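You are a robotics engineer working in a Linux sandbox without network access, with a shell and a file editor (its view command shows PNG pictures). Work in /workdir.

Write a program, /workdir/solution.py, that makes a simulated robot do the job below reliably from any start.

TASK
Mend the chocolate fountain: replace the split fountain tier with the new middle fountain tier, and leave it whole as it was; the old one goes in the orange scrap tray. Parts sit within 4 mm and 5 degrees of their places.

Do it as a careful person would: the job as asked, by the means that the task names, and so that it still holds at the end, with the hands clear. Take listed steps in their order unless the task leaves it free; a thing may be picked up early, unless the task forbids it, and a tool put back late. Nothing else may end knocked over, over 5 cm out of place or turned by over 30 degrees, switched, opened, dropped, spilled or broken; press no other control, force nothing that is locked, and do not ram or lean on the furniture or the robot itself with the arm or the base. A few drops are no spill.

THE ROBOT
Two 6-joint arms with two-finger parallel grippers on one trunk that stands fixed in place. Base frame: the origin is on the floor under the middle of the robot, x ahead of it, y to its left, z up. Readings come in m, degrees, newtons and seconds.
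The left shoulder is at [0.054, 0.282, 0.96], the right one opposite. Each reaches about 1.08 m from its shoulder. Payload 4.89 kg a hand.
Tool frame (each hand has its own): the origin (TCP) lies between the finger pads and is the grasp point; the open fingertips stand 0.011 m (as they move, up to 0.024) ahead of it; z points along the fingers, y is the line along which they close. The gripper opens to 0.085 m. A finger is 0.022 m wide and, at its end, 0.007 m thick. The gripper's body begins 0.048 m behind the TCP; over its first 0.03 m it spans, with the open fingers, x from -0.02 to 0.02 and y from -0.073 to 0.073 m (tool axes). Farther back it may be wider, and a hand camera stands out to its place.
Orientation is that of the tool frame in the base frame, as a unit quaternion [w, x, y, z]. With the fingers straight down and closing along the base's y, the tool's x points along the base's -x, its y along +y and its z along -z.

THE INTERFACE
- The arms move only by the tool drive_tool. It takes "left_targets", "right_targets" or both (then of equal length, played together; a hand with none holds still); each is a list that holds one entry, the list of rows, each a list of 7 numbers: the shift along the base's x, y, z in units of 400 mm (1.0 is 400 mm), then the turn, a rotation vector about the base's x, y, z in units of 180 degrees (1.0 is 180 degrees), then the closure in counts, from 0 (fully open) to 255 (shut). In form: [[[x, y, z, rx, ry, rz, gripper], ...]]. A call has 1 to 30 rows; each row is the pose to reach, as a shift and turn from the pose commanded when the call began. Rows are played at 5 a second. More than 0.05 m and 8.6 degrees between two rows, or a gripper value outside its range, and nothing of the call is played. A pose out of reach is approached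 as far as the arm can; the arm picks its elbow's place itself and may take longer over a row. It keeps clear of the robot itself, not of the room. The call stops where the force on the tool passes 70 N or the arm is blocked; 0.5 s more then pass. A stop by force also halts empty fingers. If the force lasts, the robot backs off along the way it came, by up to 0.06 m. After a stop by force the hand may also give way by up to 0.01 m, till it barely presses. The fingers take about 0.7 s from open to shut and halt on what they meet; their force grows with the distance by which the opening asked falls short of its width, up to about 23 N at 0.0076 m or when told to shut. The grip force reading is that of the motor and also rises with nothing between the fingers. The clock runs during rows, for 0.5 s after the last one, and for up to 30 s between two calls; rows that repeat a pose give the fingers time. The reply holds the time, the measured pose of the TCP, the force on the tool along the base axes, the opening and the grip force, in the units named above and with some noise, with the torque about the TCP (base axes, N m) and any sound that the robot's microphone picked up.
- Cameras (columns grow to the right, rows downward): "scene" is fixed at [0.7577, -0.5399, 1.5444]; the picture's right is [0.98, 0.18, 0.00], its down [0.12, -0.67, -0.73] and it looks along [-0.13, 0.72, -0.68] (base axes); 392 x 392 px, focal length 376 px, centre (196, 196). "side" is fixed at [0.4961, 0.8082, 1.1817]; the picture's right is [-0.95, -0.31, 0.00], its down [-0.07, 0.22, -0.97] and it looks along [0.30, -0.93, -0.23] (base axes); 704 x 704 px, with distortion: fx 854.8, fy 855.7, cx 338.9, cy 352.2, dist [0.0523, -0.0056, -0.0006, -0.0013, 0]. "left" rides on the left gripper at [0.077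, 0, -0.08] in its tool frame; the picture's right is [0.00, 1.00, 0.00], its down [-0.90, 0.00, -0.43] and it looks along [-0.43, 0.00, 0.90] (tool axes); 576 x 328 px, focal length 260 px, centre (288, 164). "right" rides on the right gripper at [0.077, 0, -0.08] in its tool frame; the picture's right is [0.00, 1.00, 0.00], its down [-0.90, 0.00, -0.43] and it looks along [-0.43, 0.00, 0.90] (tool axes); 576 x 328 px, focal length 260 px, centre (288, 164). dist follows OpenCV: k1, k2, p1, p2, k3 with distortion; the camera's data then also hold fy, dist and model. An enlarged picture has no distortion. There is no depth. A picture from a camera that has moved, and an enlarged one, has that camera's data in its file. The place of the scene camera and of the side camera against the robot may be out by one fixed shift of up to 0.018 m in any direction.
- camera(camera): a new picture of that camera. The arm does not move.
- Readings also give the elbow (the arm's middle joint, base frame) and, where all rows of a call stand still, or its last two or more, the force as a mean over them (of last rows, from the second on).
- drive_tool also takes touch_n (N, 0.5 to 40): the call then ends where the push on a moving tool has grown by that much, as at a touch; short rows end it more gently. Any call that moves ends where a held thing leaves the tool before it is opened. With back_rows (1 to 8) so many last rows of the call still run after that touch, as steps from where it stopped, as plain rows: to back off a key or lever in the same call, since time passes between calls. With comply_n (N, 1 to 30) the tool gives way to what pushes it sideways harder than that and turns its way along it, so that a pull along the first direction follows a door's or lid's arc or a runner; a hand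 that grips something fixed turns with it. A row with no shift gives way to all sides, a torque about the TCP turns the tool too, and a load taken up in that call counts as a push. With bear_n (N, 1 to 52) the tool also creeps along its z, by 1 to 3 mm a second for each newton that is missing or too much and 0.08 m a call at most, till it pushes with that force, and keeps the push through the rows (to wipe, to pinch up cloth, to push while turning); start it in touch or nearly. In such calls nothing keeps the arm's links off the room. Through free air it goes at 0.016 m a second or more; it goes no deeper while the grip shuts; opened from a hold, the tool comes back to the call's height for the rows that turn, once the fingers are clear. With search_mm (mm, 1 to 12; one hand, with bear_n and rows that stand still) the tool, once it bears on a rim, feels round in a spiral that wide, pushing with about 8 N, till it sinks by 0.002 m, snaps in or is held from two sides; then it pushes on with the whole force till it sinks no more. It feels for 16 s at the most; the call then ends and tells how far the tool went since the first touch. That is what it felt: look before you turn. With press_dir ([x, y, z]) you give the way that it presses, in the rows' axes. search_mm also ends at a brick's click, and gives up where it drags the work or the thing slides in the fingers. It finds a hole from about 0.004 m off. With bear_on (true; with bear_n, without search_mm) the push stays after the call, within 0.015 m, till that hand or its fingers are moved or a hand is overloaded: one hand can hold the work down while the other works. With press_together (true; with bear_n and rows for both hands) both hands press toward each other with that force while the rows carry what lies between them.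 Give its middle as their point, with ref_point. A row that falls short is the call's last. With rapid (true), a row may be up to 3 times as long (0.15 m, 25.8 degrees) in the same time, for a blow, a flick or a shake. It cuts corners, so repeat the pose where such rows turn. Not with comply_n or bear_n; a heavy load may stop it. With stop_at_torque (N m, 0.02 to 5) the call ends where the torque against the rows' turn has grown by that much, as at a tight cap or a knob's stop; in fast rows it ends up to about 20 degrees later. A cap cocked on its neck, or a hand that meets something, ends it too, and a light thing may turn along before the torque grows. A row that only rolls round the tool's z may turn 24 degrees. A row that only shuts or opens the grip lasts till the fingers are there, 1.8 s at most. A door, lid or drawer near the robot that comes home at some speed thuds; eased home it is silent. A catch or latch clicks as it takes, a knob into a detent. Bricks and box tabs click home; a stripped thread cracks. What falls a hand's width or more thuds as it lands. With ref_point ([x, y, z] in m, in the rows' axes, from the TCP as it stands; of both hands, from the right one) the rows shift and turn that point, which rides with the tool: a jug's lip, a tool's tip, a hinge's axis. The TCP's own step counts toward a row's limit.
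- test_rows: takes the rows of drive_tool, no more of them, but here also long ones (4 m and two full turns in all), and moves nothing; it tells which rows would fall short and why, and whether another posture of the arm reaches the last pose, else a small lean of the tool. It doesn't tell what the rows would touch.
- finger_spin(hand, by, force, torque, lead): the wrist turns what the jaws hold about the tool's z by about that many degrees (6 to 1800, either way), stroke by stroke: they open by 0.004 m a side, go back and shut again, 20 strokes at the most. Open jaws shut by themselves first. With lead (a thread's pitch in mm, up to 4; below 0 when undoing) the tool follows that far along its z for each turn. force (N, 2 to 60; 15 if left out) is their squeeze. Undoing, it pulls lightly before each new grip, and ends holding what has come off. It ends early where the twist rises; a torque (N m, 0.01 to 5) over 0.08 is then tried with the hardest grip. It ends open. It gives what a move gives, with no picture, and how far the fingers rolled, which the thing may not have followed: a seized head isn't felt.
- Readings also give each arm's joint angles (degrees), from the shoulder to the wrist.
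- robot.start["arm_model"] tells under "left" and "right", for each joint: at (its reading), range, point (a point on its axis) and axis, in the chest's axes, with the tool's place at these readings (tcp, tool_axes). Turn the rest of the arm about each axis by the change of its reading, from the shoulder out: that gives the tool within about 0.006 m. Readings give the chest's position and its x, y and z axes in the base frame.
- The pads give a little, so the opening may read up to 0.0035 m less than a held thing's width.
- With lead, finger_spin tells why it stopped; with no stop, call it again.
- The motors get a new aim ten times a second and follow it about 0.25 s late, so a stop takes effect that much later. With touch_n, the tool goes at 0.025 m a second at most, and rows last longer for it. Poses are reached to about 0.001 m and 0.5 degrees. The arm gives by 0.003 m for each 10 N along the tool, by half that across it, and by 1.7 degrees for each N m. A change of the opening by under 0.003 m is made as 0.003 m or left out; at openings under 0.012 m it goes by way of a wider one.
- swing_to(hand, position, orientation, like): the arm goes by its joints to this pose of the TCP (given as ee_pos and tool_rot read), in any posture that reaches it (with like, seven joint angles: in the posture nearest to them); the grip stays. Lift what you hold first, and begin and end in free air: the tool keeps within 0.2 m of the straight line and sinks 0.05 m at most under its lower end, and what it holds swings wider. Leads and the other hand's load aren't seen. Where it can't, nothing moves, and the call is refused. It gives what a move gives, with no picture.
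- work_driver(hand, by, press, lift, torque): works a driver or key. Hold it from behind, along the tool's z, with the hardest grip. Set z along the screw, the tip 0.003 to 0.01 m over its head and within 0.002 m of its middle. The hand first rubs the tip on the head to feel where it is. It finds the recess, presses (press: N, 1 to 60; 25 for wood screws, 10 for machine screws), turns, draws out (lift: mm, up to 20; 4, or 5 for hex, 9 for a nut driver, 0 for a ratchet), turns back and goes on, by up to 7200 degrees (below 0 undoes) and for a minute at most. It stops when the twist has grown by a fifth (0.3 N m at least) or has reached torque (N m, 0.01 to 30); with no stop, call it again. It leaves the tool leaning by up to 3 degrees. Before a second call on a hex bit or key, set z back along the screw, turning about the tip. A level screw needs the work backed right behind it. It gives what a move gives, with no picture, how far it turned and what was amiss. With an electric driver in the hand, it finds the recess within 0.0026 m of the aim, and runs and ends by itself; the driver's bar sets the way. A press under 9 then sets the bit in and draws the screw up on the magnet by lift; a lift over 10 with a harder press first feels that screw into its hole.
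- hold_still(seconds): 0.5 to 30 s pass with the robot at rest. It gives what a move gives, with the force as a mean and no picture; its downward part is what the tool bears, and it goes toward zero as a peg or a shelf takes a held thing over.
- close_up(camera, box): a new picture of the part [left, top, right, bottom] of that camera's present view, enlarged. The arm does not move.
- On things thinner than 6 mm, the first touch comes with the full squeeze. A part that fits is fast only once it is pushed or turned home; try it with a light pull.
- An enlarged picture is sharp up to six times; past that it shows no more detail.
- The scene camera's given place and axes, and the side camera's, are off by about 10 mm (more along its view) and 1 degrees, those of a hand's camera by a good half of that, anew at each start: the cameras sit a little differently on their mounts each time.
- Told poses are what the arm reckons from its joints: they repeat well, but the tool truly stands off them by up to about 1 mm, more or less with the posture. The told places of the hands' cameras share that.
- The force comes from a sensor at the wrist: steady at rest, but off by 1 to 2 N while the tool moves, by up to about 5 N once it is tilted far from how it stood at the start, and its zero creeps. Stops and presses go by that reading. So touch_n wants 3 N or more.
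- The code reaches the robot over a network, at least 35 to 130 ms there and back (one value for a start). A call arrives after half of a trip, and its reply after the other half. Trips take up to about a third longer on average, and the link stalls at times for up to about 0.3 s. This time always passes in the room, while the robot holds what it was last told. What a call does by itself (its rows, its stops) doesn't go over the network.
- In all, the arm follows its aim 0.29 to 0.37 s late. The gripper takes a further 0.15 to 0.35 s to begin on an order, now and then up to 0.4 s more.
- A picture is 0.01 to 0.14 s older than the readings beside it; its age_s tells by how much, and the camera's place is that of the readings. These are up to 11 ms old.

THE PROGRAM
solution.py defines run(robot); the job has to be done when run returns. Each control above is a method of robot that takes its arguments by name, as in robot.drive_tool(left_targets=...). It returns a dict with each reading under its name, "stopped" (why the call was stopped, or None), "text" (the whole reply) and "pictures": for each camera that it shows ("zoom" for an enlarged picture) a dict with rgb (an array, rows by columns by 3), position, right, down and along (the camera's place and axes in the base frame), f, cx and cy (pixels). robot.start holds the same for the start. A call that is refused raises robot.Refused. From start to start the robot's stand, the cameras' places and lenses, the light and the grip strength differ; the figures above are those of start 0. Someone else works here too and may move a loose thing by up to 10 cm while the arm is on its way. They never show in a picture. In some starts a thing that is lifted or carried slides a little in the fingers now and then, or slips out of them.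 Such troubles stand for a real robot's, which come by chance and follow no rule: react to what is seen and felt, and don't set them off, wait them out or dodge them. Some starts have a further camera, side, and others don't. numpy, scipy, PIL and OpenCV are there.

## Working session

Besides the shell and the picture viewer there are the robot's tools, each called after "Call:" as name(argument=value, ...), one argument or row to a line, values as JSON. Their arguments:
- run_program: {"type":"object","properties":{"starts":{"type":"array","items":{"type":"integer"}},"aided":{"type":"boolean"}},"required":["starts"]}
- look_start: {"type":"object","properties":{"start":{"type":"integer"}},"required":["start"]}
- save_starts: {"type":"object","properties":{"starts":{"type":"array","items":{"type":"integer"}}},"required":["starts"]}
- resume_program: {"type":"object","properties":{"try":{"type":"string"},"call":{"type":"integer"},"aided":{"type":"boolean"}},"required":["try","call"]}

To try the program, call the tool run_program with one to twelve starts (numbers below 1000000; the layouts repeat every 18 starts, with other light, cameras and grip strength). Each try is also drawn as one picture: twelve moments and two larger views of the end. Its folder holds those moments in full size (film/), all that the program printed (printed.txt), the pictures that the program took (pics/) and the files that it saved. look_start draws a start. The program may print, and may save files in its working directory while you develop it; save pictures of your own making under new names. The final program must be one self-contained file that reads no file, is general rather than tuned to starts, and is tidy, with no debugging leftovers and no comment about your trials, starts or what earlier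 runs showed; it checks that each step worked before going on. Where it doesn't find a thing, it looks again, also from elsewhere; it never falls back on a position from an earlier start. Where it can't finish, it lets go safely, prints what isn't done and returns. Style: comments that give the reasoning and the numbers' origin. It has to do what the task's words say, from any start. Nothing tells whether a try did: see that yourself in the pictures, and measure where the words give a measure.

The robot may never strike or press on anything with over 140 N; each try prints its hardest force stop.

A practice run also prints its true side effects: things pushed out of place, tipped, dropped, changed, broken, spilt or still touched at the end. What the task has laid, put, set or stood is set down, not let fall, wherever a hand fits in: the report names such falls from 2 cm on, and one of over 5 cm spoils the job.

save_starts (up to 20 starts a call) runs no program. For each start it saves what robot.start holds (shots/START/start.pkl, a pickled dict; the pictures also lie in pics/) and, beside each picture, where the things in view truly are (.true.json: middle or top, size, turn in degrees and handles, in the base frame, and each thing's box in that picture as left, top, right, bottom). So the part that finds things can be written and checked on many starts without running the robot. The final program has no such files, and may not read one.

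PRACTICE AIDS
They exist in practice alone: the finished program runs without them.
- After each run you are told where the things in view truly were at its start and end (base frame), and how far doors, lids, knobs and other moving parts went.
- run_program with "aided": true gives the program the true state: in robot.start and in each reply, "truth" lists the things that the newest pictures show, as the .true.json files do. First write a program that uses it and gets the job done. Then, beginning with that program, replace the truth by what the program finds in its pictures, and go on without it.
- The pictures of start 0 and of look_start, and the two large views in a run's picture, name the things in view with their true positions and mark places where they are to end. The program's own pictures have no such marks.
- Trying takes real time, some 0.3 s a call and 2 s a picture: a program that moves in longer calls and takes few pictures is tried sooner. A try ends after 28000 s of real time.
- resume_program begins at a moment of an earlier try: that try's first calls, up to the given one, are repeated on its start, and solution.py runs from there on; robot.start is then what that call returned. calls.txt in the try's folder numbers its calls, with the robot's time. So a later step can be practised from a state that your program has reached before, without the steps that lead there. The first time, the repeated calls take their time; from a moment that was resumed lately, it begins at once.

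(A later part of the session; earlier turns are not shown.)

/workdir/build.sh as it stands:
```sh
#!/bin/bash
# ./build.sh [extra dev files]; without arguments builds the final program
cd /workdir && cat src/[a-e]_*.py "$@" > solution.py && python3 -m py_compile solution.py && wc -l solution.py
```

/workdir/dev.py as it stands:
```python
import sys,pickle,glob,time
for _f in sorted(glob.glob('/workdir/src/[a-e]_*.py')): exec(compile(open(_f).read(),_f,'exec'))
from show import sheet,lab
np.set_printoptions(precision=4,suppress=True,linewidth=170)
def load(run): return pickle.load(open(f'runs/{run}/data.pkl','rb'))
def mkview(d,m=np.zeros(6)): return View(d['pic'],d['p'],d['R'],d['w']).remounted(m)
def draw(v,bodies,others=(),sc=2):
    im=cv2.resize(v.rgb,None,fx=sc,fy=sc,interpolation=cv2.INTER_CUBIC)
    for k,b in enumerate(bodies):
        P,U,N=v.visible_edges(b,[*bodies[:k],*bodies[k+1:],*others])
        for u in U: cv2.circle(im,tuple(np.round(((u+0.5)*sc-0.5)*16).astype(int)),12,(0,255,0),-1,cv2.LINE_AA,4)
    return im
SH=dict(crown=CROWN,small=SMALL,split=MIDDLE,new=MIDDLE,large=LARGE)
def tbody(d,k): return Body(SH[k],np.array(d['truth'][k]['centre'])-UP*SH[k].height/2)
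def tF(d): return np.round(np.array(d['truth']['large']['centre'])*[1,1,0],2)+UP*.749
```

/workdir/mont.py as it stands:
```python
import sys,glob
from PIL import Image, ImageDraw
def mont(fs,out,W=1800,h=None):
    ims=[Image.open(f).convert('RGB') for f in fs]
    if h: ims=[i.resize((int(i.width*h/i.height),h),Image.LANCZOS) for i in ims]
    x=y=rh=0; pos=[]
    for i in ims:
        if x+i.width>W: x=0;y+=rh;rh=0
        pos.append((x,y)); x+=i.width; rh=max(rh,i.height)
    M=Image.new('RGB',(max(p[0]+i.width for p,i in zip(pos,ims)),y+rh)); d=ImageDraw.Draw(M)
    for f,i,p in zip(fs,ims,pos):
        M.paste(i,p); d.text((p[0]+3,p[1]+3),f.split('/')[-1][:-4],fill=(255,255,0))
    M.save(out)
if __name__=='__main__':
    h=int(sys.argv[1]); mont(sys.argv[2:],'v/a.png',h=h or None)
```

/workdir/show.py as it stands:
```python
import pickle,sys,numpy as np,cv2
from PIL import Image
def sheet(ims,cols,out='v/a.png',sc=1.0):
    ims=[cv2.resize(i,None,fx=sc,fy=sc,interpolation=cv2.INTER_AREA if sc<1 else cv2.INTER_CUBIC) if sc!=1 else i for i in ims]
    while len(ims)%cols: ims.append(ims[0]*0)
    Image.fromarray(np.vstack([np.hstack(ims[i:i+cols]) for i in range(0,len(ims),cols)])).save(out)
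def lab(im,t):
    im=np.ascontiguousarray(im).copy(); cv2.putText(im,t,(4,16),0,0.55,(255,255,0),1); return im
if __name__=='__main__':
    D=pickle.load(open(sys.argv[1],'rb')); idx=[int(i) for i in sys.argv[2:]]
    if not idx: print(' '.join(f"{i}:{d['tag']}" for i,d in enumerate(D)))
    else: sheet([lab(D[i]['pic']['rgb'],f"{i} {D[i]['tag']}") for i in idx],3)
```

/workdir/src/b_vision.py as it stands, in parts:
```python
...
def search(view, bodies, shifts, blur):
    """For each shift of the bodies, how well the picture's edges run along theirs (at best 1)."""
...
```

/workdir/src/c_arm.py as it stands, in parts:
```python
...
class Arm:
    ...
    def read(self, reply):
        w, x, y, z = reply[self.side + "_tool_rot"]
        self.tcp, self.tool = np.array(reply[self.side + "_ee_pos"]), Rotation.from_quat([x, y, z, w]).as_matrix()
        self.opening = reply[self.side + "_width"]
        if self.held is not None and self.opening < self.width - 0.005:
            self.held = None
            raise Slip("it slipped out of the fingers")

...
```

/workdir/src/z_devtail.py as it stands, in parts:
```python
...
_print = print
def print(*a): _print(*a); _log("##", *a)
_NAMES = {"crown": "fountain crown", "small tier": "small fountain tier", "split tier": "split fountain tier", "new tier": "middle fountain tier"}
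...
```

```bash
cd /workdir && cat runs/009_start0/log.txt | cut -c1-200 | head -90
```

```text
  21.1 measure_fountain (True, array([0.8411, 0.218 , 0.7517]), array([0.8408, 0.2187, 0.7496]), array([-0.2,  1.5,  2. ,  7.3,  1.8, -6.2])) 2.1s
  26.0 look_for_tray #11 (array([ 0.8747, -0.1173,  0.7496]), np.float64(0.0)) TRUE [ 875. -115.  753.] tNone 1.0s
  26.0 recognise #13 new tier True m0.72 [725.6  18.7 775.8] t0.1 TRUE [725.  20. 776.] t0 0.0s
  26.0 look_for #11 new tier fallen=False 0.4s
  26.0 ## Taking the crown.
  26.0 plan crown -> [720.8 378.7 765.6] t0.0 slant 30 at [0.8394 0.2189 1.0132] z [ 0.5  -0.07 -0.87] x [-0.86  0.11 -0.5 ] 0.1s
  30.0 recognise #14 crown True m0.83 [841.1 218.7 995.2] t0.2 TRUE [840. 220. 995.] t0 0.0s
  34.1 feel False short [ 0.2  0.2 -0.3] 0.0s
  34.1 recognise #15 crown True m0.83 [840.9 218.8 995.3] t0.1 TRUE [840. 220. 995.] t0 0.0s
  40.4 measure_load #16 m0.77 held [-0.  -0.3  2.7] slant 30.4 [720.  378.7 806.1] t0.5 TRUE [719. 380. 806.] t0 0.1s
  44.4   stop: stopped in row 10 (left hand): the force on the tool changed by as muc [] [0.7198 0.3791 0.7827] [-0.1, 0.2, -1.4] 0.0531
  44.4 feel True short [0.4 0.3 2.7] 0.0s
  47.5 recognise #17 crown True m0.93 [721.1 379.3 765.1] t0.1 TRUE [720. 380. 765.] t0 0.0s
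  47.5 ## Taking the small tier.
  47.5 plan small tier -> [745.8 503.7 776.6] t0.0 slant 45 at [0.8387 0.219  0.9867] z [ 0.7  -0.09 -0.71] x [-0.7   0.09 -0.71] 0.1s
  49.9 recognise #18 small tier True m0.77 [840.9 218.7 960.4] t0.1 TRUE [840. 220. 960.] t0 0.0s
  53.9 feel False short [-0.2  0.5 -0. ] 0.0s
  53.9 recognise #19 small tier True m0.81 [841.2 218.7 960.3] t0.2 TRUE [840. 220. 960.] t0 0.0s
  60.7 measure_load #20 m0.83 held [-0.5 -0.5  3. ] slant 45.3 [746.2 504.1 817.4] t0.2 TRUE [745. 505. 817.] t0 0.1s
  64.7   stop: stopped in row 10 (left hand): the force on the tool changed by as muc [] [0.7436 0.5037 0.8023] [-0.4, -0.1, -2.1] 0.0372
  64.7 feel True short [0.3 0.3 3. ] 0.0s
  67.8 recognise #21 small tier True m0.80 [746.7 504.3 776.3] t0.4 TRUE [745. 505. 776.] t0 0.0s
  67.8 ## Taking the split tier.
  67.8 plan split tier -> [ 874.7 -117.3  780.6] t0.0 slant 45 at [0.8387 0.219  0.9407] z [ 0.7  -0.09 -0.71] x [-0.7   0.09 -0.71] 0.1s
  70.4 recognise #22 split tier True m0.76 [841.1 218.8 914.4] t0.1 TRUE [840. 220. 914.] t0 0.0s
  74.5 feel False short [ 0.9 -0.1  0.5] 0.0s
  74.5 recognise #23 split tier True m0.79 [841.3 218.7 914.3] t0.0 TRUE [840. 220. 914.] t0 0.0s
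  81.8 measure_load #24 m0.86 held [0.7 0.3 2.7] slant 44.8 [ 873.7 -117.1  820.4] t0.3 TRUE [ 873. -116.  820.] t0 0.1s
  81.8 recheck_tray #24 True [ 0.8747 -0.1173  0.7496] 0.4s
  86.2   stop: stopped in row 10 (left hand): the force on the tool changed by as muc [] [ 0.8737 -0.117   0.8071] [1.0, 0.0, -1.5] 0.0372
  86.2 feel True short [0.4 0.  3.1] 0.0s
  89.3 recognise #25 split tier True m0.76 [ 875.4 -117.7  780.7] t0.1 TRUE [ 874. -116.  780.] t0 0.0s
  89.3 ## Taking the new tier.
  89.3 plan new tier -> [840.8 218.7 914.6] t0.0 slant 45 at [0.7236 0.0195 0.8019] z [ 0.65 -0.27 -0.71] x [-0.65  0.27 -0.71] 0.1s
  91.8 recognise #26 new tier True m0.81 [726.   18.5 776.5] t0.3 TRUE [725.  20. 776.] t0 0.0s
  95.7 feel False short [-0.8  0.4  0. ] 0.0s
  95.7 recognise #27 new tier True m0.86 [725.9  18.5 776.2] t0.2 TRUE [725.  20. 776.] t0 0.0s
 102.7 measure_load #28 m0.83 held [-0.4  0.1  3.8] slant 45.3 [ 840.5  218.8 1046.2] t0.3 TRUE [ 840.  220. 1046.] t0 0.1s
 111.6   stop: stopped in row 9 (left hand): the force on the tool changed by as much [] [0.8381 0.219  0.9407] [0.7, 0.0, -2.2] 0.0369
 111.6 feel True short [0.2 0.  2.8] 0.0s
 115.1 recognise #29 new tier True m0.75 [841.3 218.4 914.2] t0.0 TRUE [840. 220. 914.] t0 0.0s
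 115.1 ## Taking the small tier.
 115.1 plan small tier -> [840.8 218.7 960.6] t0.0 slant 45 at [0.7445 0.5036 0.8024] z [ 0.68  0.22 -0.7 ] x [-0.67 -0.22 -0.71] 0.1s
 117.8 recognise #30 small tier True m0.79 [746.6 504.4 776.1] t0.4 TRUE [745. 505. 776.] t0 0.0s
 121.9 feel False short [ 0.  -0.2  0.2] 0.0s
 121.9 recognise #31 small tier True m0.83 [746.4 504.2 776.1] t0.2 TRUE [745. 505. 776.] t0 0.0s
 129.9 measure_load #32 m0.78 held [0.1 0.  3.1] slant 45.2 [ 840.8  219.6 1046.5] t0.2 TRUE [ 840.  221. 1046.] t0 0.1s
 135.9   stop: stopped in row 19 (left hand): the force on the tool changed by as muc [] [0.8387 0.2189 0.9867] [0.5, 0.2, -2.0] 0.0372
 135.9 feel True short [-0.  -0.1  2.9] 0.0s
 140.3 recognise #33 small tier True m0.78 [841.  218.7 960.2] t0.2 TRUE [840. 220. 960.] t0 0.0s
 140.3 ## Taking the crown.
 140.3 plan crown -> [840.8 218.7 995.6] t0.0 slant 30 at [0.7196 0.3791 0.7827] z [ 0.5   0.07 -0.86] x [-0.86 -0.12 -0.5 ] 0.1s
 142.7 recognise #34 crown True m0.93 [721.1 379.1 765. ] t0.2 TRUE [720. 380. 765.] t0 0.0s
 146.8 feel False short [ 0.4  0.8 -0.4] 0.0s
 146.8 recognise #35 crown True m0.81 [721.2 379.2 765.2] t0.0 TRUE [720. 380. 765.] t0 0.0s
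 153.8 measure_load #36 m0.76 held [0.2 0.1 1.9] slant 29.9 [ 840.4  219.3 1036. ] t0.3 TRUE [ 840.  221. 1035.] t0 0.1s
 158.7   stop: stopped in row 10 (left hand): the force on the tool changed by as muc [] [0.84   0.2179 1.0126] [0.4, 0.8, -0.8] 0.0531
 158.7 feel True short [-0.1 -0.8  3.2] 0.0s
 161.7 recognise #37 crown True m0.83 [841.4 218.  995.1] t0.3 TRUE [840. 219. 995.] t0 0.0s
 164.4 recheck_tray #38 True [ 0.8747 -0.1173  0.7496] 0.4s
 164.4 recognise #39 split tier True m0.80 [ 875.  -117.6  780.1] t0.0 TRUE [ 874. -116.  780.] t0 0.0s
 167.7 recognise #41 new tier True m0.80 [841.1 218.8 914.1] t0.0 TRUE [840. 220. 914.] t0 0.0s
 167.7 recognise #41 small tier True m0.84 [840.7 219.1 960.3] t0.0 TRUE [840. 220. 960.] t0 0.0s
 167.7 recognise #41 crown True m0.81 [841.7 218.2 995.3] t0.2 TRUE [840. 219. 995.] t0 0.0s
 167.7 ## The fountain is whole and the split tier is in the tray.
```

```bash
cd /workdir && sed -i 's/^def print(\*a): _print(\*a); _log("##", \*a)/def print(*a):\n    _log("##", *a)\n    if not str(a[0]).startswith("Taking"): _print(*a)/' src/z_devtail.py && ./build.sh src/z_devtail.py && cat > odd.py <<'EOF'
import sys,glob,re,numpy as np
for f in sorted(glob.glob(f'runs/{sys.argv[1]}*/log.txt'),key=lambda f:int(re.findall(r'start(\d+)',f)[0])):
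    L=open(f).read().split('\n'); out=[]; hot=0
    for l in L:
        odd=('Setback' in l or 'Stopping' in l or 'Not done' in l or 'Error' in l or ('stop:' in l and 'changed by as' not in l) or 'heard' in l or (' False m' in l) or 'look_over' in l or 'fallen=True' in l or 'recheck_tray' in l and 'False' in l)
        m=re.search(r'\[([^\[\]]*)\] t([\d.]+) TRUE \[([^\]]*)\] t(\d+)',l)
        if m:
            a=np.array(m[1].split(),float); b=np.array(m[3].split(),float)
            odd|=np.linalg.norm(a-b)>4 or abs(float(m[2])-float(m[4]))>3 or float(m[4])>3
        m=re.search(r' m(0\.\d+)',l)
        if m: odd|=float(m[1])<0.6
        m=re.search(r'feel (\w+) short \[([^\]]*)\]',l)
        if m: z=float(m[2].split()[2]); odd|=z>5.5
        if odd: out.append(re.sub(r' +',' ',l)[:170])
    print(f.split('/')[1],L[-2][:8]); print(''.join('   '+l+'\n' for l in out[:int(sys.argv[2]) if len(sys.argv)>2 else 25]),end='')
EOF
```

```text
1147 solution.py
```

Call:
run_program(
  starts=[6,7,8,9,10,18,19,20,21,22],
  aided=true,
)

```text
start 6: the program ran to its end; ended at 560 s after 424 calls; force stops 0; side effects: none; picture: runs/010_start6/film.png
truly, at the start (base frame, m): large fountain tier middle [0.84, 0.22, 0.868], turned -90.0 degrees; middle fountain tier middle [0.725, 0.02, 0.776], turned -90.0 degrees; small fountain tier middle [0.84, 0.22, 0.96], turned -90.0 degrees; fountain auger middle [0.84, 0.22, 0.911], turned -90.0 degrees; fountain crown middle [0.84, 0.22, 0.995], turned -90.0 degrees; split fountain tier middle [0.84, 0.22, 0.914], turned -90.0 degrees; orange scrap tray top [0.875, -0.115, 0.753], turned -90.0 degrees
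truly, at the end (base frame, m): large fountain tier middle [0.84, 0.22, 0.868], turned -90.0 degrees; middle fountain tier middle [0.725, 0.02, 0.776], turned -90.0 degrees; small fountain tier middle [0.745, 0.505, 0.776], turned -64.0 degrees; fountain auger middle [0.84, 0.22, 0.911], turned -90.0 degrees; fountain crown middle [0.72, 0.381, 0.765], turned -70.0 degrees; split fountain tier middle [0.862, 0.053, 0.791], turned -90.0 degrees; orange scrap tray top [0.875, -0.115, 0.753], turned -90.0 degrees; chocolate fountain base middle [0.84, 0.22, 0.799], turned -90.0 degrees; fountain kit board middle [0.8, 0.22, 0.759], turned -90.0 degrees; scrap tray middle [0.875, -0.115, 0.763], turned -90.0 degrees
Setback: it slipped out of the fingers.
Setback: there is no room to take the split tier.
Setback: there is no room to take the split tier.
Setback: there is no room to take the split tier.
Setback: there is no room to take the split tier.
Setback: there is no room to take the split tier.
Setback: there is no room to take the split tier.
Setback: there is no room to take the split tier.
Setback: there is no room to take the split tier.
Setback: there is no room to take the split tier.
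Setback: there is no room to take the split tier.
Setback: there is no room to take the split tier.
Setback: there is no room to take the split tier.
Stopping: too many steps have failed.
Not done: the new tier is not on its seat; the small tier is not on its seat; the crown is not on its seat; the split tier is not in the tray.
t 554.5 pics 313

start 7: the program ran to its end; ended at 182 s after 123 calls; force stops 0; side effects: none; picture: runs/010_start7/film.png
truly, at the start (base frame, m): large fountain tier middle [0.84, 0.12, 0.868], turned -90.0 degrees; middle fountain tier middle [0.725, -0.08, 0.776], turned -90.0 degrees; small fountain tier middle [0.84, 0.12, 0.96], turned -90.0 degrees; fountain auger middle [0.84, 0.12, 0.911], turned -90.0 degrees; fountain crown middle [0.84, 0.12, 0.995], turned -90.0 degrees; split fountain tier middle [0.84, 0.12, 0.914], turned -90.0 degrees; orange scrap tray top [0.875, -0.215, 0.753], turned -90.0 degrees
truly, at the end (base frame, m): large fountain tier middle [0.84, 0.12, 0.868], turned -90.0 degrees; middle fountain tier middle [0.84, 0.12, 0.914], turned -75.0 degrees; small fountain tier middle [0.84, 0.12, 0.96], turned -95.0 degrees; fountain auger middle [0.84, 0.12, 0.911], turned -86.0 degrees; fountain crown middle [0.841, 0.12, 0.995], turned -90.0 degrees; split fountain tier middle [0.878, -0.216, 0.78], turned -113.0 degrees; orange scrap tray top [0.875, -0.215, 0.753], turned -90.0 degrees; chocolate fountain base middle [0.84, 0.12, 0.799], turned -90.0 degrees; fountain kit board middle [0.8, 0.12, 0.759], turned -90.0 degrees
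Setback: it slipped out of the fingers.
The fountain is whole and the split tier is in the tray.
t 181.7 pics 50

start 8: the program ran to its end; ended at 159 s after 108 calls; force stops 0; side effects: none; picture: runs/010_start8/film.png
truly, at the start (base frame, m): large fountain tier middle [0.84, 0.17, 0.868], turned -90.0 degrees; middle fountain tier middle [0.725, -0.03, 0.776], turned -90.0 degrees; small fountain tier middle [0.84, 0.17, 0.96], turned -90.0 degrees; fountain auger middle [0.84, 0.17, 0.911], turned -90.0 degrees; fountain crown middle [0.84, 0.17, 0.995], turned -90.0 degrees; split fountain tier middle [0.84, 0.17, 0.914], turned -90.0 degrees; orange scrap tray top [0.875, -0.165, 0.753], turned -90.0 degrees
truly, at the end (base frame, m): large fountain tier middle [0.84, 0.17, 0.868], turned -90.0 degrees; middle fountain tier middle [0.84, 0.17, 0.914], turned -78.0 degrees; small fountain tier middle [0.84, 0.17, 0.96], turned -79.0 degrees; fountain auger middle [0.84, 0.17, 0.911], turned -90.0 degrees; fountain crown middle [0.841, 0.17, 0.995], turned -86.0 degrees; split fountain tier middle [0.876, -0.164, 0.78], turned -110.0 degrees; orange scrap tray top [0.875, -0.165, 0.753], turned -90.0 degrees; chocolate fountain base middle [0.84, 0.17, 0.799], turned -90.0 degrees; fountain kit board middle [0.8, 0.17, 0.759], turned -90.0 degrees
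The fountain is whole and the split tier is in the tray.
t 158.6 pics 43

start 9: the program ran to its end; ended at 159 s after 107 calls; force stops 0; side effects: none; picture: runs/010_start9/film.png
truly, at the start (base frame, m): large fountain tier middle [0.84, 0.22, 0.868], turned -90.0 degrees; middle fountain tier middle [0.725, 0.02, 0.776], turned -90.0 degrees; small fountain tier middle [0.84, 0.22, 0.96], turned -90.0 degrees; fountain auger middle [0.84, 0.22, 0.911], turned -90.0 degrees; fountain crown middle [0.84, 0.22, 0.995], turned -90.0 degrees; split fountain tier middle [0.84, 0.22, 0.914], turned -90.0 degrees; orange scrap tray top [0.875, -0.115, 0.753], turned -90.0 degrees
truly, at the end (base frame, m): large fountain tier middle [0.84, 0.22, 0.868], turned -90.0 degrees; middle fountain tier middle [0.839, 0.22, 0.914], turned -78.0 degrees; small fountain tier middle [0.839, 0.22, 0.96], turned -90.0 degrees; fountain auger middle [0.84, 0.22, 0.911], turned -90.0 degrees; fountain crown middle [0.84, 0.22, 0.995], turned -89.0 degrees; split fountain tier middle [0.876, -0.116, 0.78], turned -107.0 degrees; orange scrap tray top [0.875, -0.115, 0.753], turned -90.0 degrees; chocolate fountain base middle [0.84, 0.22, 0.799], turned -90.0 degrees; fountain kit board middle [0.8, 0.22, 0.759], turned -90.0 degrees
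The fountain is whole and the split tier is in the tray.
t 158.8 pics 42

start 10: the program ran to its end; ended at 157 s after 111 calls; force stops 0; side effects: none; picture: runs/010_start10/film.png
truly, at the start (base frame, m): large fountain tier middle [0.84, 0.12, 0.868], turned -90.0 degrees; middle fountain tier middle [0.725, -0.08, 0.776], turned -90.0 degrees; small fountain tier middle [0.84, 0.12, 0.96], turned -90.0 degrees; fountain auger middle [0.84, 0.12, 0.911], turned -90.0 degrees; fountain crown middle [0.84, 0.12, 0.995], turned -90.0 degrees; split fountain tier middle [0.84, 0.12, 0.914], turned -90.0 degrees; orange scrap tray top [0.875, -0.215, 0.753], turned -90.0 degrees
truly, at the end (base frame, m): large fountain tier middle [0.84, 0.12, 0.868], turned -90.0 degrees; middle fountain tier middle [0.84, 0.12, 0.914], turned -78.0 degrees; small fountain tier middle [0.84, 0.12, 0.96], turned -88.0 degrees; fountain auger middle [0.84, 0.12, 0.911], turned -92.0 degrees; fountain crown middle [0.841, 0.12, 0.995], turned -87.0 degrees; split fountain tier middle [0.877, -0.213, 0.78], turned -105.0 degrees; orange scrap tray top [0.875, -0.215, 0.753], turned -90.0 degrees; chocolate fountain base middle [0.84, 0.12, 0.799], turned -90.0 degrees; fountain kit board middle [0.8, 0.12, 0.759], turned -90.0 degrees
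The fountain is whole and the split tier is in the tray.
t 156.6 pics 44

start 18: the program ran to its end; ended at 160 s after 107 calls; force stops 0; side effects: none; picture: runs/010_start18/film.png
truly, at the start (base frame, m): large fountain tier middle [0.84, 0.22, 0.868], turned -90.0 degrees; middle fountain tier middle [0.725, 0.02, 0.776], turned -90.0 degrees; small fountain tier middle [0.84, 0.22, 0.96], turned -90.0 degrees; fountain auger middle [0.84, 0.22, 0.911], turned -90.0 degrees; fountain crown middle [0.84, 0.22, 0.995], turned -90.0 degrees; split fountain tier middle [0.84, 0.22, 0.914], turned -90.0 degrees; orange scrap tray top [0.875, -0.115, 0.753], turned -90.0 degrees
truly, at the end (base frame, m): large fountain tier middle [0.84, 0.22, 0.868], turned -90.0 degrees; middle fountain tier middle [0.84, 0.22, 0.914], turned -75.0 degrees; small fountain tier middle [0.84, 0.22, 0.96], turned -89.0 degrees; fountain auger middle [0.839, 0.22, 0.911], turned -92.0 degrees; fountain crown middle [0.84, 0.22, 0.995], turned -80.0 degrees; split fountain tier middle [0.876, -0.116, 0.78], turned -107.0 degrees; orange scrap tray top [0.875, -0.115, 0.753], turned -90.0 degrees; chocolate fountain base middle [0.84, 0.22, 0.799], turned -90.0 degrees; fountain kit board middle [0.8, 0.22, 0.759], turned -90.0 degrees
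The fountain is whole and the split tier is in the tray.
t 160.1 pics 42

start 19: the program ran to its end; ended at 202 s after 169 calls; force stops 0; side effects: wk tier middle is still touched; picture: runs/010_start19/film.png
truly, at the start (base frame, m): large fountain tier middle [0.84, 0.12, 0.868], turned -90.0 degrees; middle fountain tier middle [0.725, -0.08, 0.776], turned -90.0 degrees; small fountain tier middle [0.84, 0.12, 0.96], turned -90.0 degrees; fountain auger middle [0.84, 0.12, 0.911], turned -90.0 degrees; fountain crown middle [0.84, 0.12, 0.995], turned -90.0 degrees; split fountain tier middle [0.84, 0.12, 0.914], turned -90.0 degrees; orange scrap tray top [0.875, -0.215, 0.753], turned -90.0 degrees
truly, at the end (base frame, m): large fountain tier middle [0.84, 0.12, 0.868], turned -90.0 degrees; middle fountain tier middle [0.806, 0.438, 0.857], turned -62.0 degrees; small fountain tier middle [0.771, 0.395, 0.776], turned -66.0 degrees; fountain auger middle [0.84, 0.12, 0.911], turned -90.0 degrees; fountain crown middle [0.72, 0.28, 0.765], turned -73.0 degrees; split fountain tier middle [0.876, -0.214, 0.78], turned -103.0 degrees; orange scrap tray top [0.875, -0.215, 0.753], turned -90.0 degrees; chocolate fountain base middle [0.84, 0.12, 0.799], turned -90.0 degrees; fountain kit board middle [0.8, 0.12, 0.759], turned -90.0 degrees
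Setback: it slipped out of the fingers.
Setback: something is in the way of the new tier.
Setback: something is in the way of the new tier.
Setback: something is in the way of the new tier.
Setback: the arm did not get where it was sent.
Setback: there is no room to put the new tier down.
Setback: there is no room to put the new tier down.
Setback: there is no room to put the new tier down.
Setback: there is no room to put the new tier down.
Setback: there is no room to put the new tier down.
Setback: there is no room to put the new tier down.
Setback: there is no room to put the new tier down.
Setback: there is no room to put the new tier down.
Stopping: too many steps have failed.
Not done: the new tier is not on its seat; the small tier is not on its seat; the crown is not on its seat.
t 201.5 pics 69

start 20: the program ran to its end; ended at 162 s after 107 calls; force stops 0; side effects: none; picture: runs/010_start20/film.png
truly, at the start (base frame, m): large fountain tier middle [0.84, 0.17, 0.868], turned -90.0 degrees; middle fountain tier middle [0.725, -0.03, 0.776], turned -90.0 degrees; small fountain tier middle [0.84, 0.17, 0.96], turned -90.0 degrees; fountain auger middle [0.84, 0.17, 0.911], turned -90.0 degrees; fountain crown middle [0.84, 0.17, 0.995], turned -90.0 degrees; split fountain tier middle [0.84, 0.17, 0.914], turned -90.0 degrees; orange scrap tray top [0.875, -0.165, 0.753], turned -90.0 degrees
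truly, at the end (base frame, m): large fountain tier middle [0.84, 0.17, 0.868], turned -90.0 degrees; middle fountain tier middle [0.84, 0.17, 0.914], turned -75.0 degrees; small fountain tier middle [0.84, 0.17, 0.96], turned -89.0 degrees; fountain auger middle [0.84, 0.17, 0.911], turned -91.0 degrees; fountain crown middle [0.84, 0.17, 0.995], turned -90.0 degrees; split fountain tier middle [0.876, -0.164, 0.78], turned -110.0 degrees; orange scrap tray top [0.875, -0.165, 0.753], turned -90.0 degrees; chocolate fountain base middle [0.84, 0.17, 0.799], turned -90.0 degrees; fountain kit board middle [0.8, 0.17, 0.759], turned -90.0 degrees
The fountain is whole and the split tier is in the tray.
t 162.2 pics 42

start 21: the program ran to its end; ended at 192 s after 125 calls; force stops 0; side effects: none; picture: runs/010_start21/film.png
truly, at the start (base frame, m): large fountain tier middle [0.84, 0.22, 0.868], turned -90.0 degrees; middle fountain tier middle [0.725, 0.02, 0.776], turned -90.0 degrees; small fountain tier middle [0.84, 0.22, 0.96], turned -90.0 degrees; fountain auger middle [0.84, 0.22, 0.911], turned -90.0 degrees; fountain crown middle [0.84, 0.22, 0.995], turned -90.0 degrees; split fountain tier middle [0.84, 0.22, 0.914], turned -90.0 degrees; orange scrap tray top [0.875, -0.115, 0.753], turned -90.0 degrees
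truly, at the end (base frame, m): large fountain tier middle [0.84, 0.22, 0.868], turned -90.0 degrees; middle fountain tier middle [0.839, 0.221, 0.914], turned -75.0 degrees; small fountain tier middle [0.84, 0.221, 0.96], turned -79.0 degrees; fountain auger middle [0.84, 0.22, 0.911], turned -90.0 degrees; fountain crown middle [0.84, 0.22, 0.995], turned -86.0 degrees; split fountain tier middle [0.876, -0.116, 0.78], turned -107.0 degrees; orange scrap tray top [0.875, -0.115, 0.753], turned -90.0 degrees; chocolate fountain base middle [0.84, 0.22, 0.799], turned -90.0 degrees; fountain kit board middle [0.8, 0.22, 0.759], turned -90.0 degrees
Setback: it slipped out of the fingers.
The fountain is whole and the split tier is in the tray.
t 191.8 pics 51

start 22: the program ran to its end; ended at 166 s after 107 calls; force stops 0; side effects: none; picture: runs/010_start22/film.png
truly, at the start (base frame, m): large fountain tier middle [0.84, 0.12, 0.868], turned -90.0 degrees; middle fountain tier middle [0.725, -0.08, 0.776], turned -90.0 degrees; small fountain tier middle [0.84, 0.12, 0.96], turned -90.0 degrees; fountain auger middle [0.84, 0.12, 0.911], turned -90.0 degrees; fountain crown middle [0.84, 0.12, 0.995], turned -90.0 degrees; split fountain tier middle [0.84, 0.12, 0.914], turned -90.0 degrees; orange scrap tray top [0.875, -0.215, 0.753], turned -90.0 degrees
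truly, at the end (base frame, m): large fountain tier middle [0.84, 0.12, 0.868], turned -90.0 degrees; middle fountain tier middle [0.84, 0.12, 0.914], turned -75.0 degrees; small fountain tier middle [0.84, 0.119, 0.96], turned -88.0 degrees; fountain auger middle [0.84, 0.12, 0.911], turned -90.0 degrees; fountain crown middle [0.84, 0.12, 0.995], turned -87.0 degrees; split fountain tier middle [0.877, -0.214, 0.78], turned -104.0 degrees; orange scrap tray top [0.875, -0.215, 0.753], turned -90.0 degrees; chocolate fountain base middle [0.84, 0.12, 0.799], turned -90.0 degrees; fountain kit board middle [0.8, 0.12, 0.759], turned -90.0 degrees
The fountain is whole and the split tier is in the tray.
t 165.6 pics 42
```

```bash
cd /workdir && python3 odd.py 010 14
```

```text
010_start6  554.5 #
    82.7 stop: stopped in row 10 (left hand): the held thing left the tool; the comma ['heard: thud'] [0.8582 0.0287 0.8711] [1.4, -1.2, -1.2] 0.0275
    82.7 ## Setback: it slipped out of the fingers.
    87.9 recognise #25 crown False m0.24 [829.3 208.1 897.2] t7.9 TRUE [720. 381. 765.] t0 0.0s
    87.9 recognise #25 split tier False m0.20 [825. 231.1 925.7] t1.0 TRUE [862. 53. 791.] t18 0.0s
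    87.9 recognise #25 new tier False m0.20 [825. 231.1 925.7] t1.0 TRUE [725. 20. 776.] t0 0.0s
    87.9 look_over_fountain knob [0.0004 0. 0. ] TRUE [840. 220. 911.] t0 2.3s
    92.4 recognise #30 split tier False m0.74 [726. 20.7 775.3] t0.0 TRUE [862. 53. 791.] t18 0.0s
    92.4 recognise #31 split tier False m0.43 [872.7 50. 776. ] t12.6 TRUE [862. 53. 791.] t18 0.0s
    92.4 recognise #32 split tier False m0.25 [ 654.6 -257.6 775.6] t1.5 TRUE [862. 53. 791.] t18 0.0s
    92.4 recognise #34 split tier False m0.28 [870.2 79. 781.9] t124.7 TRUE [862. 53. 791.] t18 0.0s
    92.4 recognise #35 split tier False m0.63 [ 719.6 -252.5 783.1] t121.4 TRUE [862. 53. 791.] t18 0.0s
    92.4 recognise #36 split tier False m0.26 [ 889.2 -367.3 784.7] t123.4 TRUE [862. 53. 791.] t18 0.0s
    92.4 look_for #26 split tier fallen=True 5.8s
    105.1 recognise #38 split tier False m0.44 [782.6 604.9 769. ] t122.1 TRUE [862. 53. 791.] t18 0.0s
010_start7  181.7 #
    57.0 stop: stopped in row 3 (left hand): the held thing left the tool; the comman [] [0.8379 0.1204 1.0724] [3.8, 2.9, 2.6] 0.026
    57.0 ## Setback: it slipped out of the fingers.
    61.9 recognise #21 crown False m0.31 [825.8 112. 917.1] t10.8 TRUE [720. 280. 765.] t0 0.0s
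    61.9 recognise #21 new tier False m0.28 [847.3 123.2 954.4] t11.7 TRUE [725. -80. 776.] t0 0.0s
    61.9 look_over_fountain knob [-0.0002 -0.0002 0. ] TRUE [840. 120. 911.] t0 1.7s
010_start8  158.6 #
010_start9  158.8 #
    23.8 recognise #13 new tier True m0.58 [726. 20.3 774.4] t0.1 TRUE [725. 20. 776.] t0 0.0s
010_start10  156.6 #
    56.2 measure_load #20 m0.76 held [2.1 0.5 2.8] slant 41.3 [776.5 396.6 814.9] t3.8 TRUE [777. 396. 814.] t4 0.1s
    144.3 feel True short [0.4 0. 8.5] 0.0s
010_start18  160.1 #
    147.2 measure_load #36 m0.76 held [1.9 0.8 3.1] slant 26.7 [ 838.7 221.9 1034. ] t3.5 TRUE [ 839. 221. 1034.] t4 0.1s
010_start19  201.5 #
    81.3 measure_load #24 m0.82 held [3.3 0.8 3.5] slant 41.0 [ 875.9 -213.2 817.9] t3.7 TRUE [ 875. -214. 817.] t4 0.3s
    98.8 stop: stopped in row 3 (left hand): the held thing left the tool; the comman [] [ 0.7249 -0.0792 0.8625] [-1.8, -1.4, -0.5] 0.0284
    98.8 ## Setback: it slipped out of the fingers.
    104.3 recognise #29 crown False m0.17 [834.9 86.6 981.9] t4.3 TRUE [720. 280. 765.] t0 0.0s
    104.3 recognise #29 small tier False m0.17 [826.1 98.6 924.9] t1.1 TRUE [775. 395. 776.] t0 0.0s
    104.3 recognise #29 split tier False m0.13 [862.4 126.5 985.8] t14.7 TRUE [ 876. -214. 780.] t0 0.0s
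    104.3 recognise #29 new tier False m0.13 [862.4 126.5 985.8] t14.7 TRUE [726. -79. 776.] t0 0.0s
    104.3 look_over_fountain knob [-0.0024 0.0005 0. ] TRUE [840. 120. 911.] t0 2.4s
    108.7 recognise #34 split tier False m0.66 [727.6 -79.7 775.3] t0.1 TRUE [ 876. -214. 780.] t0 0.0s
    129.1 feel True short [ -2.4 -0. 100.8] 0.0s
    132.0 feel True short [ -2.8 0.3 100.6] 0.0s
    134.8 feel True short [ -2.6 0.2 100.8] 0.0s
    137.7 feel True short [ -2. 0.2 100.7] 0.0s
    138.9 ## Setback: something is in the way of the new tier.
010_start20  162.2 #
010_start21  191.8 #
    25.3 recognise #13 new tier True m0.59 [725.1 19.5 774.3] t0.1 TRUE [725. 20. 776.] t0 0.0s
    129.0 stop: stopped in row 4 (left hand): the held thing left the tool; the comman [] [0.7847 0.3811 0.8785] [0.8, -2.7, 0.1] 0.0265
    129.0 ## Setback: it slipped out of the fingers.
    134.2 recognise #33 crown False m0.19 [825.6 229.9 911.9] t6.6 TRUE [720. 380. 765.] t0 0.0s
    134.2 recognise #33 small tier False m0.74 [841. 220.2 910.6] t1.0 TRUE [759. 462. 776.] t0 0.0s
    134.2 recognise #33 split tier False m0.62 [838.5 220.4 913.4] t0.1 TRUE [ 876. -116. 780.] t0 0.0s
    134.2 look_over_fountain knob [0. 0. 0.] TRUE [840. 220. 911.] t0 1.8s
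    138.1 recognise #37 small tier True m0.69 [760.1 463.2 771.9] t0.5 TRUE [759. 462. 776.] t0 0.0s
010_start22  165.6 #
    39.1 measure_load #16 m0.67 held [1.7 0.7 3. ] slant 26.3 [719.2 280.9 804.6] t4.2 TRUE [719. 280. 804.] t4 0.3s
```

```bash
cd /workdir && awk '$1>=108' runs/010_start19/log.txt | sed 's/  */ /g' | grep -v "changed by" | cut -c1-150 | head -60; echo; awk '$1>=92.4 && $1<135' runs/010_start6/log.txt | sed 's/  */ /g' | grep -v "False m0.[0-3]" | cut -c1-120 | head -30; python3 show.py runs/010_start6/data.pkl 26 31 35; cp v/a.png v/b.png;  python3 show.py runs/010_start19/data.pkl 29 40 41; python3 mont.py 0 v/b.png v/a.png
```

```text
 108.7 look_for_tray #30 (array([ 0.8787, -0.2136, 0.7495]), np.float64(0.0)) TRUE [ 875. -215. 753.] tNone 0.9s
 108.7 recognise #32 crown True m0.87 [721. 279.9 766.2] t0.2 TRUE [720. 280. 765.] t0 0.0s
 108.7 look_for #30 crown fallen=False 0.4s
 108.7 recognise #33 small tier True m0.76 [776. 395.2 776.3] t0.1 TRUE [775. 395. 776.] t0 0.0s
 108.7 look_for #30 small tier fallen=False 0.4s
 108.7 recognise #34 split tier False m0.66 [727.6 -79.7 775.3] t0.1 TRUE [ 876. -214. 780.] t0 0.0s
 108.7 recognise #35 split tier True m0.77 [ 876.2 -212.8 781.5] t0.3 TRUE [ 876. -214. 780.] t0 0.0s
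 108.7 look_for #30 split tier fallen=False 0.7s
 108.7 recognise #36 new tier True m0.65 [727.6 -79.8 775.3] t0.1 TRUE [726. -79. 776.] t0 0.0s
 108.7 look_for #30 new tier fallen=False 0.6s
 108.7 ## Taking the new tier.
 108.7 plan new tier -> [841. 120.4 914.5] t0.0 slant 45 at [ 0.7258 -0.0787 0.8014] z [ 0.61 -0.35 -0.71] x [-0.61 0.35 -0.71] 0.1s
 115.1 recognise #37 new tier True m0.77 [726.9 -79.4 776. ] t0.3 TRUE [726. -79. 776.] t0 0.0s
 118.9 feel False short [ 0.6 0.6 -0.2] 0.0s
 118.9 recognise #38 new tier True m0.75 [726.7 -79.2 776.4] t0.2 TRUE [726. -79. 776.] t0 0.0s
 125.3 measure_load #39 m0.77 held [-0.1 0.2 2.7] slant 45.1 [ 839.1 121.6 1045.9] t0.1 TRUE [ 838. 121. 1046.] t0 0.1s
 129.1 feel True short [ -2.4 -0. 100.8] 0.0s
 129.1 measure_load #40 m0.79 held [-0. 0.4 2.5] slant 44.9 [ 838.5 120.6 1012.4] t0.1 TRUE [ 837. 120. 1012.] t0 0.1s
 130.4 measure_load #41 m0.79 held [0.1 0.1 2.7] slant 45.0 [ 838.4 120.6 1020. ] t0.0 TRUE [ 837. 120. 1020.] t0 0.1s
 132.0 feel True short [ -2.8 0.3 100.6] 0.0s
 132.0 measure_load #42 m0.79 held [-0.1 0.2 2.4] slant 44.9 [ 838.2 120.7 1012.4] t0.1 TRUE [ 837. 120. 1012.] t0 0.1s
 133.3 measure_load #43 m0.79 held [0. 0.2 2.5] slant 45.0 [ 838.3 120.4 1020.1] t0.1 TRUE [ 837. 120. 1020.] t0 0.1s
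 134.8 feel True short [ -2.6 0.2 100.8] 0.0s
 134.8 measure_load #44 m0.79 held [-0.2 0.2 2.7] slant 44.9 [ 838.7 120.4 1012.3] t0.1 TRUE [ 838. 120. 1012.] t0 0.1s
 136.1 measure_load #45 m0.79 held [0. 0.4 2.7] slant 44.9 [ 838.8 120.4 1020. ] t0.1 TRUE [ 838. 120. 1020.] t0 0.1s
 137.7 feel True short [ -2. 0.2 100.7] 0.0s
 137.7 measure_load #46 m0.79 held [-0. 0.3 2.7] slant 44.8 [ 839. 120.4 1012.2] t0.2 TRUE [ 838. 120. 1012.] t0 0.1s
 138.9 measure_load #47 m0.79 held [-0.2 0.1 2.6] slant 44.8 [ 839.1 120.3 1020.2] t0.2 TRUE [ 838. 120. 1020.] t0 0.1s
 138.9 ## Setback: something is in the way of the new tier.
 143.2 measure_load #48 m0.76 held [ 0.1 -0. 2.4] slant 44.4 [776.1 320.2 816.4] t0.4 TRUE [775. 320. 816.] t0 0.1s
 145.9 feel True short [ 0.1 0.8 34.3] 0.0s
 145.9 measure_load #49 m0.83 held [-1.1 -0.4 2.8] slant 49.7 [775.2 320.5 808.5] t5.3 TRUE [774. 320. 808.] t6 0.1s
 147.2 measure_load #50 m0.79 held [-0.7 -0.3 2.9] slant 49.6 [774.8 319.3 816.1] t5.2 TRUE [774. 319. 816.] t6 0.1s
 149.9 feel True short [ 0.4 0.6 33.9] 0.0s
 149.9 measure_load #51 m0.80 held [-1.5 -0.2 3.7] slant 54.6 [775.5 320.5 807.5] t5.0 TRUE [774. 320. 807.] t5 0.1s
 151.2 measure_load #52 m0.81 held [-1.6 -0.2 3.7] slant 54.5 [775.5 319.7 815.8] t5.0 TRUE [774. 319. 815.] t5 0.1s
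 153.9 feel True short [-0.3 0.8 34.3] 0.0s
 153.9 measure_load #53 m0.79 held [-1.9 -0.5 4.1] slant 57.4 [775.2 320.7 807.8] t2.8 TRUE [774. 320. 807.] t3 0.1s
 155.2 measure_load #54 m0.81 held [-1.6 -0.4 4.2] slant 57.7 [775. 320.9 816.2] t2.9 TRUE [774. 321. 816.] t3 0.1s
 157.8 feel True short [ 0.2 -0.2 34.1] 0.0s
 157.8 measure_load #55 m0.83 held [-2.3 -0.6 4.8] slant 62.5 [775.3 319.6 807.9] t4.8 TRUE [774. 319. 808.] t5 0.1s
 159.1 measure_load #56 m0.81 held [-1.9 -0.3 4.9] slant 62.6 [775. 319.7 816.1] t5.0 TRUE [774. 319. 816.] t5 0.1s
 159.1 ## Setback: something is in the way of the new tier.
 164.2 measure_load #57 m0.85 held [-0.5 -0.3 3.9] slant 61.4 [719.9 210.4 815.8] t1.2 TRUE [719. 211. 815.] t1 0.1s
 166.9 feel True short [-0.2 -0.1 34.5] 0.0s
 166.9 measure_load #58 m0.84 held [-0.6 0.1 4. ] slant 61.2 [720.9 210.9 808. ] t0.4 TRUE [720. 211. 807.] t1 0.1s
 168.2 measure_load #59 m0.86 held [-0.5 0.2 4.1] slant 61.5 [720.9 211. 815.6] t0.4 TRUE [720. 211. 815.] t0 0.1s
 170.9 feel True short [ 0.2 0.1 34.8] 0.0s
 170.9 measure_load #60 m0.84 held [-0.6 0.4 4.1] slant 61.4 [721.3 210.5 808.5] t0.3 TRUE [720. 210. 808.] t0 0.1s
 172.2 measure_load #61 m0.85 held [-0.4 0.4 3.9] slant 61.7 [721.2 210.5 816.6] t0.2 TRUE [720. 210. 816.] t0 0.1s
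 174.8 feel True short [-0.1 -0.8 34.7] 0.0s
 174.8 measure_load #62 m0.85 held [-0.5 0.3 4.2] slant 61.7 [721.2 209.5 808.1] t0.1 TRUE [720. 209. 808.] t0 0.1s
 176.1 measure_load #63 m0.85 held [-0.5 0.2 4.1] slant 61.9 [720.4 210. 816.5] t0.1 TRUE [720. 210. 816.] t0 0.1s
 178.8 feel True short [ 0.2 0.7 34.5] 0.0s
 178.8 measure_load #64 m0.85 held [-0.4 -0.2 3.8] slant 61.7 [720.9 210.7 808.1] t0.1 TRUE [720. 211. 808.] t0 0.1s
 180.1 measure_load #65 m0.85 held [-0.4 -0.2 4.2] slant 61.9 [721.1 210.6 816. ] t0.2 TRUE [720. 211. 816.] t0 0.1s
 180.1 ## Setback: something is in the way of the new tier.
 184.9 measure_load #66 m0.85 held [-3.2 -0.1 6.4] slant 75.3 [824.5 440.3 821.4] t13.5 TRUE [823. 440. 821.] t14 0.5s
 188.2 feel True short [-0.4 0.4 33.2] 0.0s
 188.2 measure_load #67 m0.84 held [-6.6 0.6 13.8] slant 108.1 [820.4 440.7 811.9] t32.8 TRUE [818. 439. 811.] t33 0.5s

 92.4 look_for_tray #26 (array([ 0.8757, -0.1136, 0.7491]), np.float64(0.0)) TRUE [ 875. -115. 753.] tNone 0.9s
 92.4 recognise #28 crown True m0.93 [719. 381.4 765.8] t0.1 TRUE [720. 381. 765.] t0 0.0s
 92.4 look_for #26 crown fallen=False 0.4s
 92.4 recognise #29 small tier True m0.79 [745.6 506.7 774.6] t0.3 TRUE [745. 505. 776.] t0 0.0s
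 92.4 look_for #26 small tier fallen=False 0.4s
 92.4 recognise #30 split tier False m0.74 [726. 20.7 775.3] t0.0 TRUE [862. 53. 791.] t18 0.0s
 92.4 recognise #31 split tier False m0.43 [872.7 50. 776. ] t12.6 TRUE [862. 53. 791.] t18 0.0s
 92.4 look_for #26 split tier fallen=False 1.0s
 92.4 recognise #33 new tier True m0.74 [726. 20.7 775.3] t0.0 TRUE [725. 20. 776.] t0 0.0s
 92.4 look_for #26 new tier fallen=False 0.4s
 92.4 recognise #35 split tier False m0.63 [ 719.6 -252.5 783.1] t121.4 TRUE [862. 53. 791.] t18 0.0s
 92.4 look_for #26 split tier fallen=True 5.8s
 105.1 look_for #37 split tier fallen=False 0.2s
 105.1 recognise #38 split tier False m0.44 [782.6 604.9 769. ] t122.1 TRUE [862. 53. 791.] t18 0.0s
 105.1 recognise #39 split tier False m0.50 [711.8 601. 774.9] t122.2 TRUE [862. 53. 791.] t18 0.0s
 105.1 look_for #37 split tier fallen=True 3.7s
 112.3 recognise #41 split tier False m0.44 [871.8 54. 776.8] t10.8 TRUE [862. 53. 791.] t18 0.0s
 112.3 look_for #40 split tier fallen=False 0.8s
 112.3 recognise #43 split tier True m0.72 [889.4 55. 747.5] t122.1 TRUE [862. 53. 791.] t18 0.0s
 112.3 look_for #40 split tier fallen=True 3.0s
 112.3 ## Taking the split tier.
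 112.3 ## Setback: there is no room to take the split tier.
 121.4 look_over_fountain knob [-0.0016 0.0004 0. ] TRUE [840. 220. 911.] t0 2.3s
 125.9 look_for_tray #46 (array([ 0.8757, -0.1156, 0.7491]), np.float64(0.0)) TRUE [ 875. -115. 753.] tNone 1.0s
 125.9 recognise #48 crown True m0.92 [719.2 381.2 765.8] t0.2 TRUE [720. 381. 765.] t0 0.0s
 125.9 look_for #46 crown fallen=False 0.4s
 125.9 recognise #49 small tier True m0.76 [745.7 506.4 774.9] t0.4 TRUE [745. 505. 776.] t0 0.0s
 125.9 look_for #46 small tier fallen=False 0.3s
 125.9 recognise #50 split tier False m0.72 [726. 20.5 775.4] t0.0 TRUE [862. 53. 791.] t18 0.0s
 125.9 recognise #51 split tier False m0.46 [864.5 52.7 786.3] t12.8 TRUE [862. 53. 791.] t18 0.0s
```

View /workdir/v/a.png

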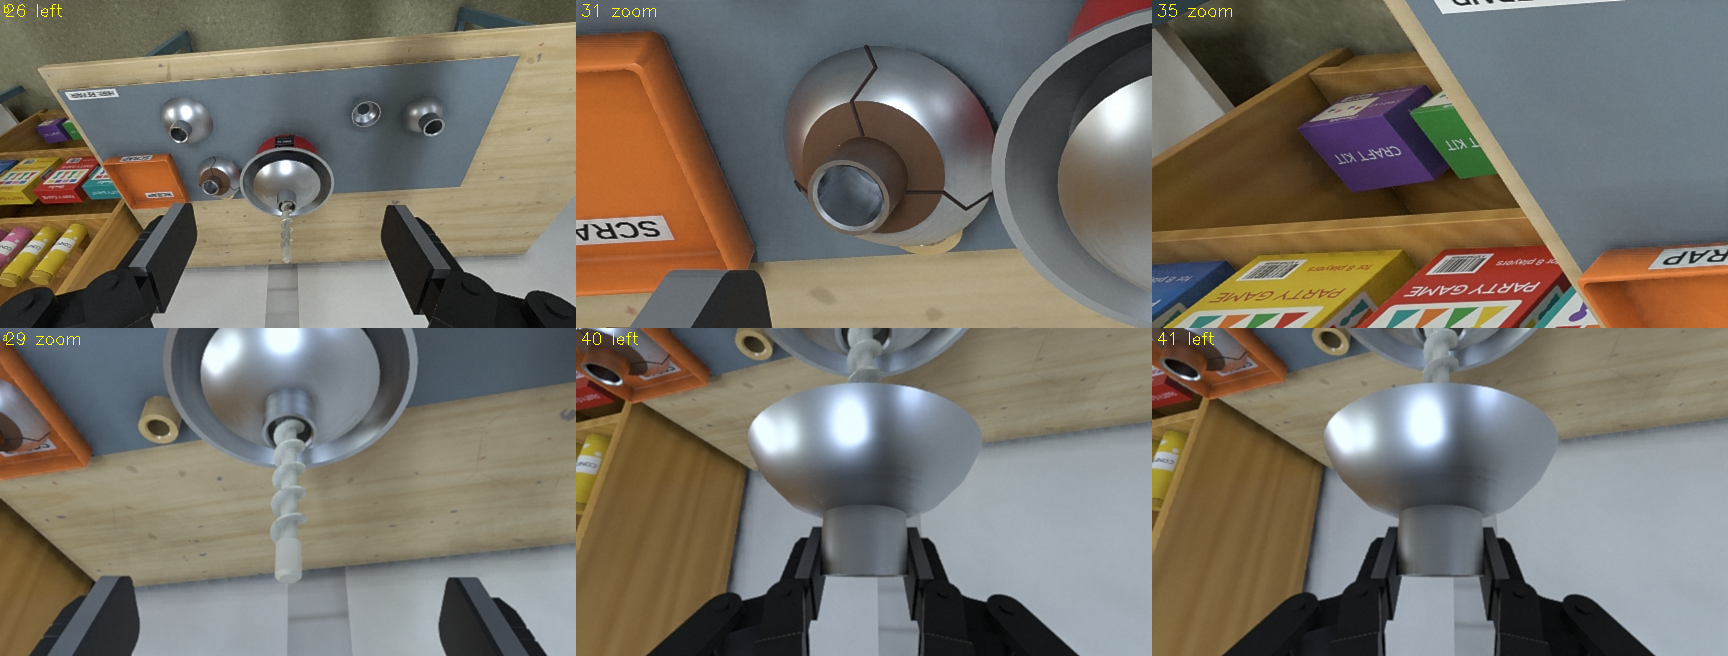

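```bash
cd /workdir && cat > t11.py <<'EOF'
from dev import *
import re
ims=[]
for run in sorted(glob.glob('runs/007_*'),key=lambda f:int(re.findall(r'start(\d+)',f)[0])):
    run=run[5:]; D=load(run); s=int(run[9:]); F=np.array([.84,[.22,.12,.17][s%3],.749]); out=f'{s}:'
    for d in D:
        k=d['tag'][5:]; t=d['truth'][k]; a=d['truth']['auger']
        out+=f" {k} {((np.array(t['centre'])-F)*1e3).round().astype(int)} t{t['tilt']}"+(f" AUG {((np.array(a['centre'])-F)*1e3).round().astype(int)} t{a['tilt']}" if a['tilt'] else '')+';'
    print(re.sub(' +',' ',out))
    if s in (1,3,5,8,12,14): ims.append(lab(D[-1]['pic']['rgb'],str(s)))
sheet(ims,3)
EOF
python3 t11.py; python3 -c "import mujoco" 2>&1 | tail -1
```

```text
0: crown [ 1 144 16] t0; small [-42 216 27] t0 AUG [ -1 -2 162] t2; split [ 3 -102 31] t123 AUG [ -1 0 162] t2;
1: crown [-26 69 107] t40; small [ 49 207 27] t111; split [ -8 -219 27] t0 AUG [ 3 -7 162] t6;
2: crown [-16 132 16] t0; small [-37 244 27] t0; split [ 7 -212 30] t122;
3: crown [ 0 1 246] t0;
4: crown [-17 78 107] t39; small [386 351 18] t111; split [ 73 -234 30] t123;
5: crown [-15 137 16] t180; small [ -7 298 27] t110; split [ 7 -191 27] t0 AUG [ 1 -2 162] t3;
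6: crown [ 64 243 16] t0; small [-40 172 27] t110 AUG [ -1 -4 162] t4; split [ -47 -196 51] t32 AUG [ 2 -8 162] t7;
8: crown [ 0 0 246] t0;
11: crown [-17 122 20] t51; small [129 217 23] t102; split [ -8 -209 30] t122;
12: crown [ 4 450 11] t51; small [ 52 195 27] t112; split [ 4 -190 30] t122;
13: crown [ 41 459 7] t180; small [ 47 273 27] t0; split [ -39 -210 40] t15 AUG [ 1 -6 162] t6;
14: crown [-64 109 20] t51; small [134 230 23] t102 AUG [ 0 -1 162] t1; split [ 0 -1 165] t0;
```

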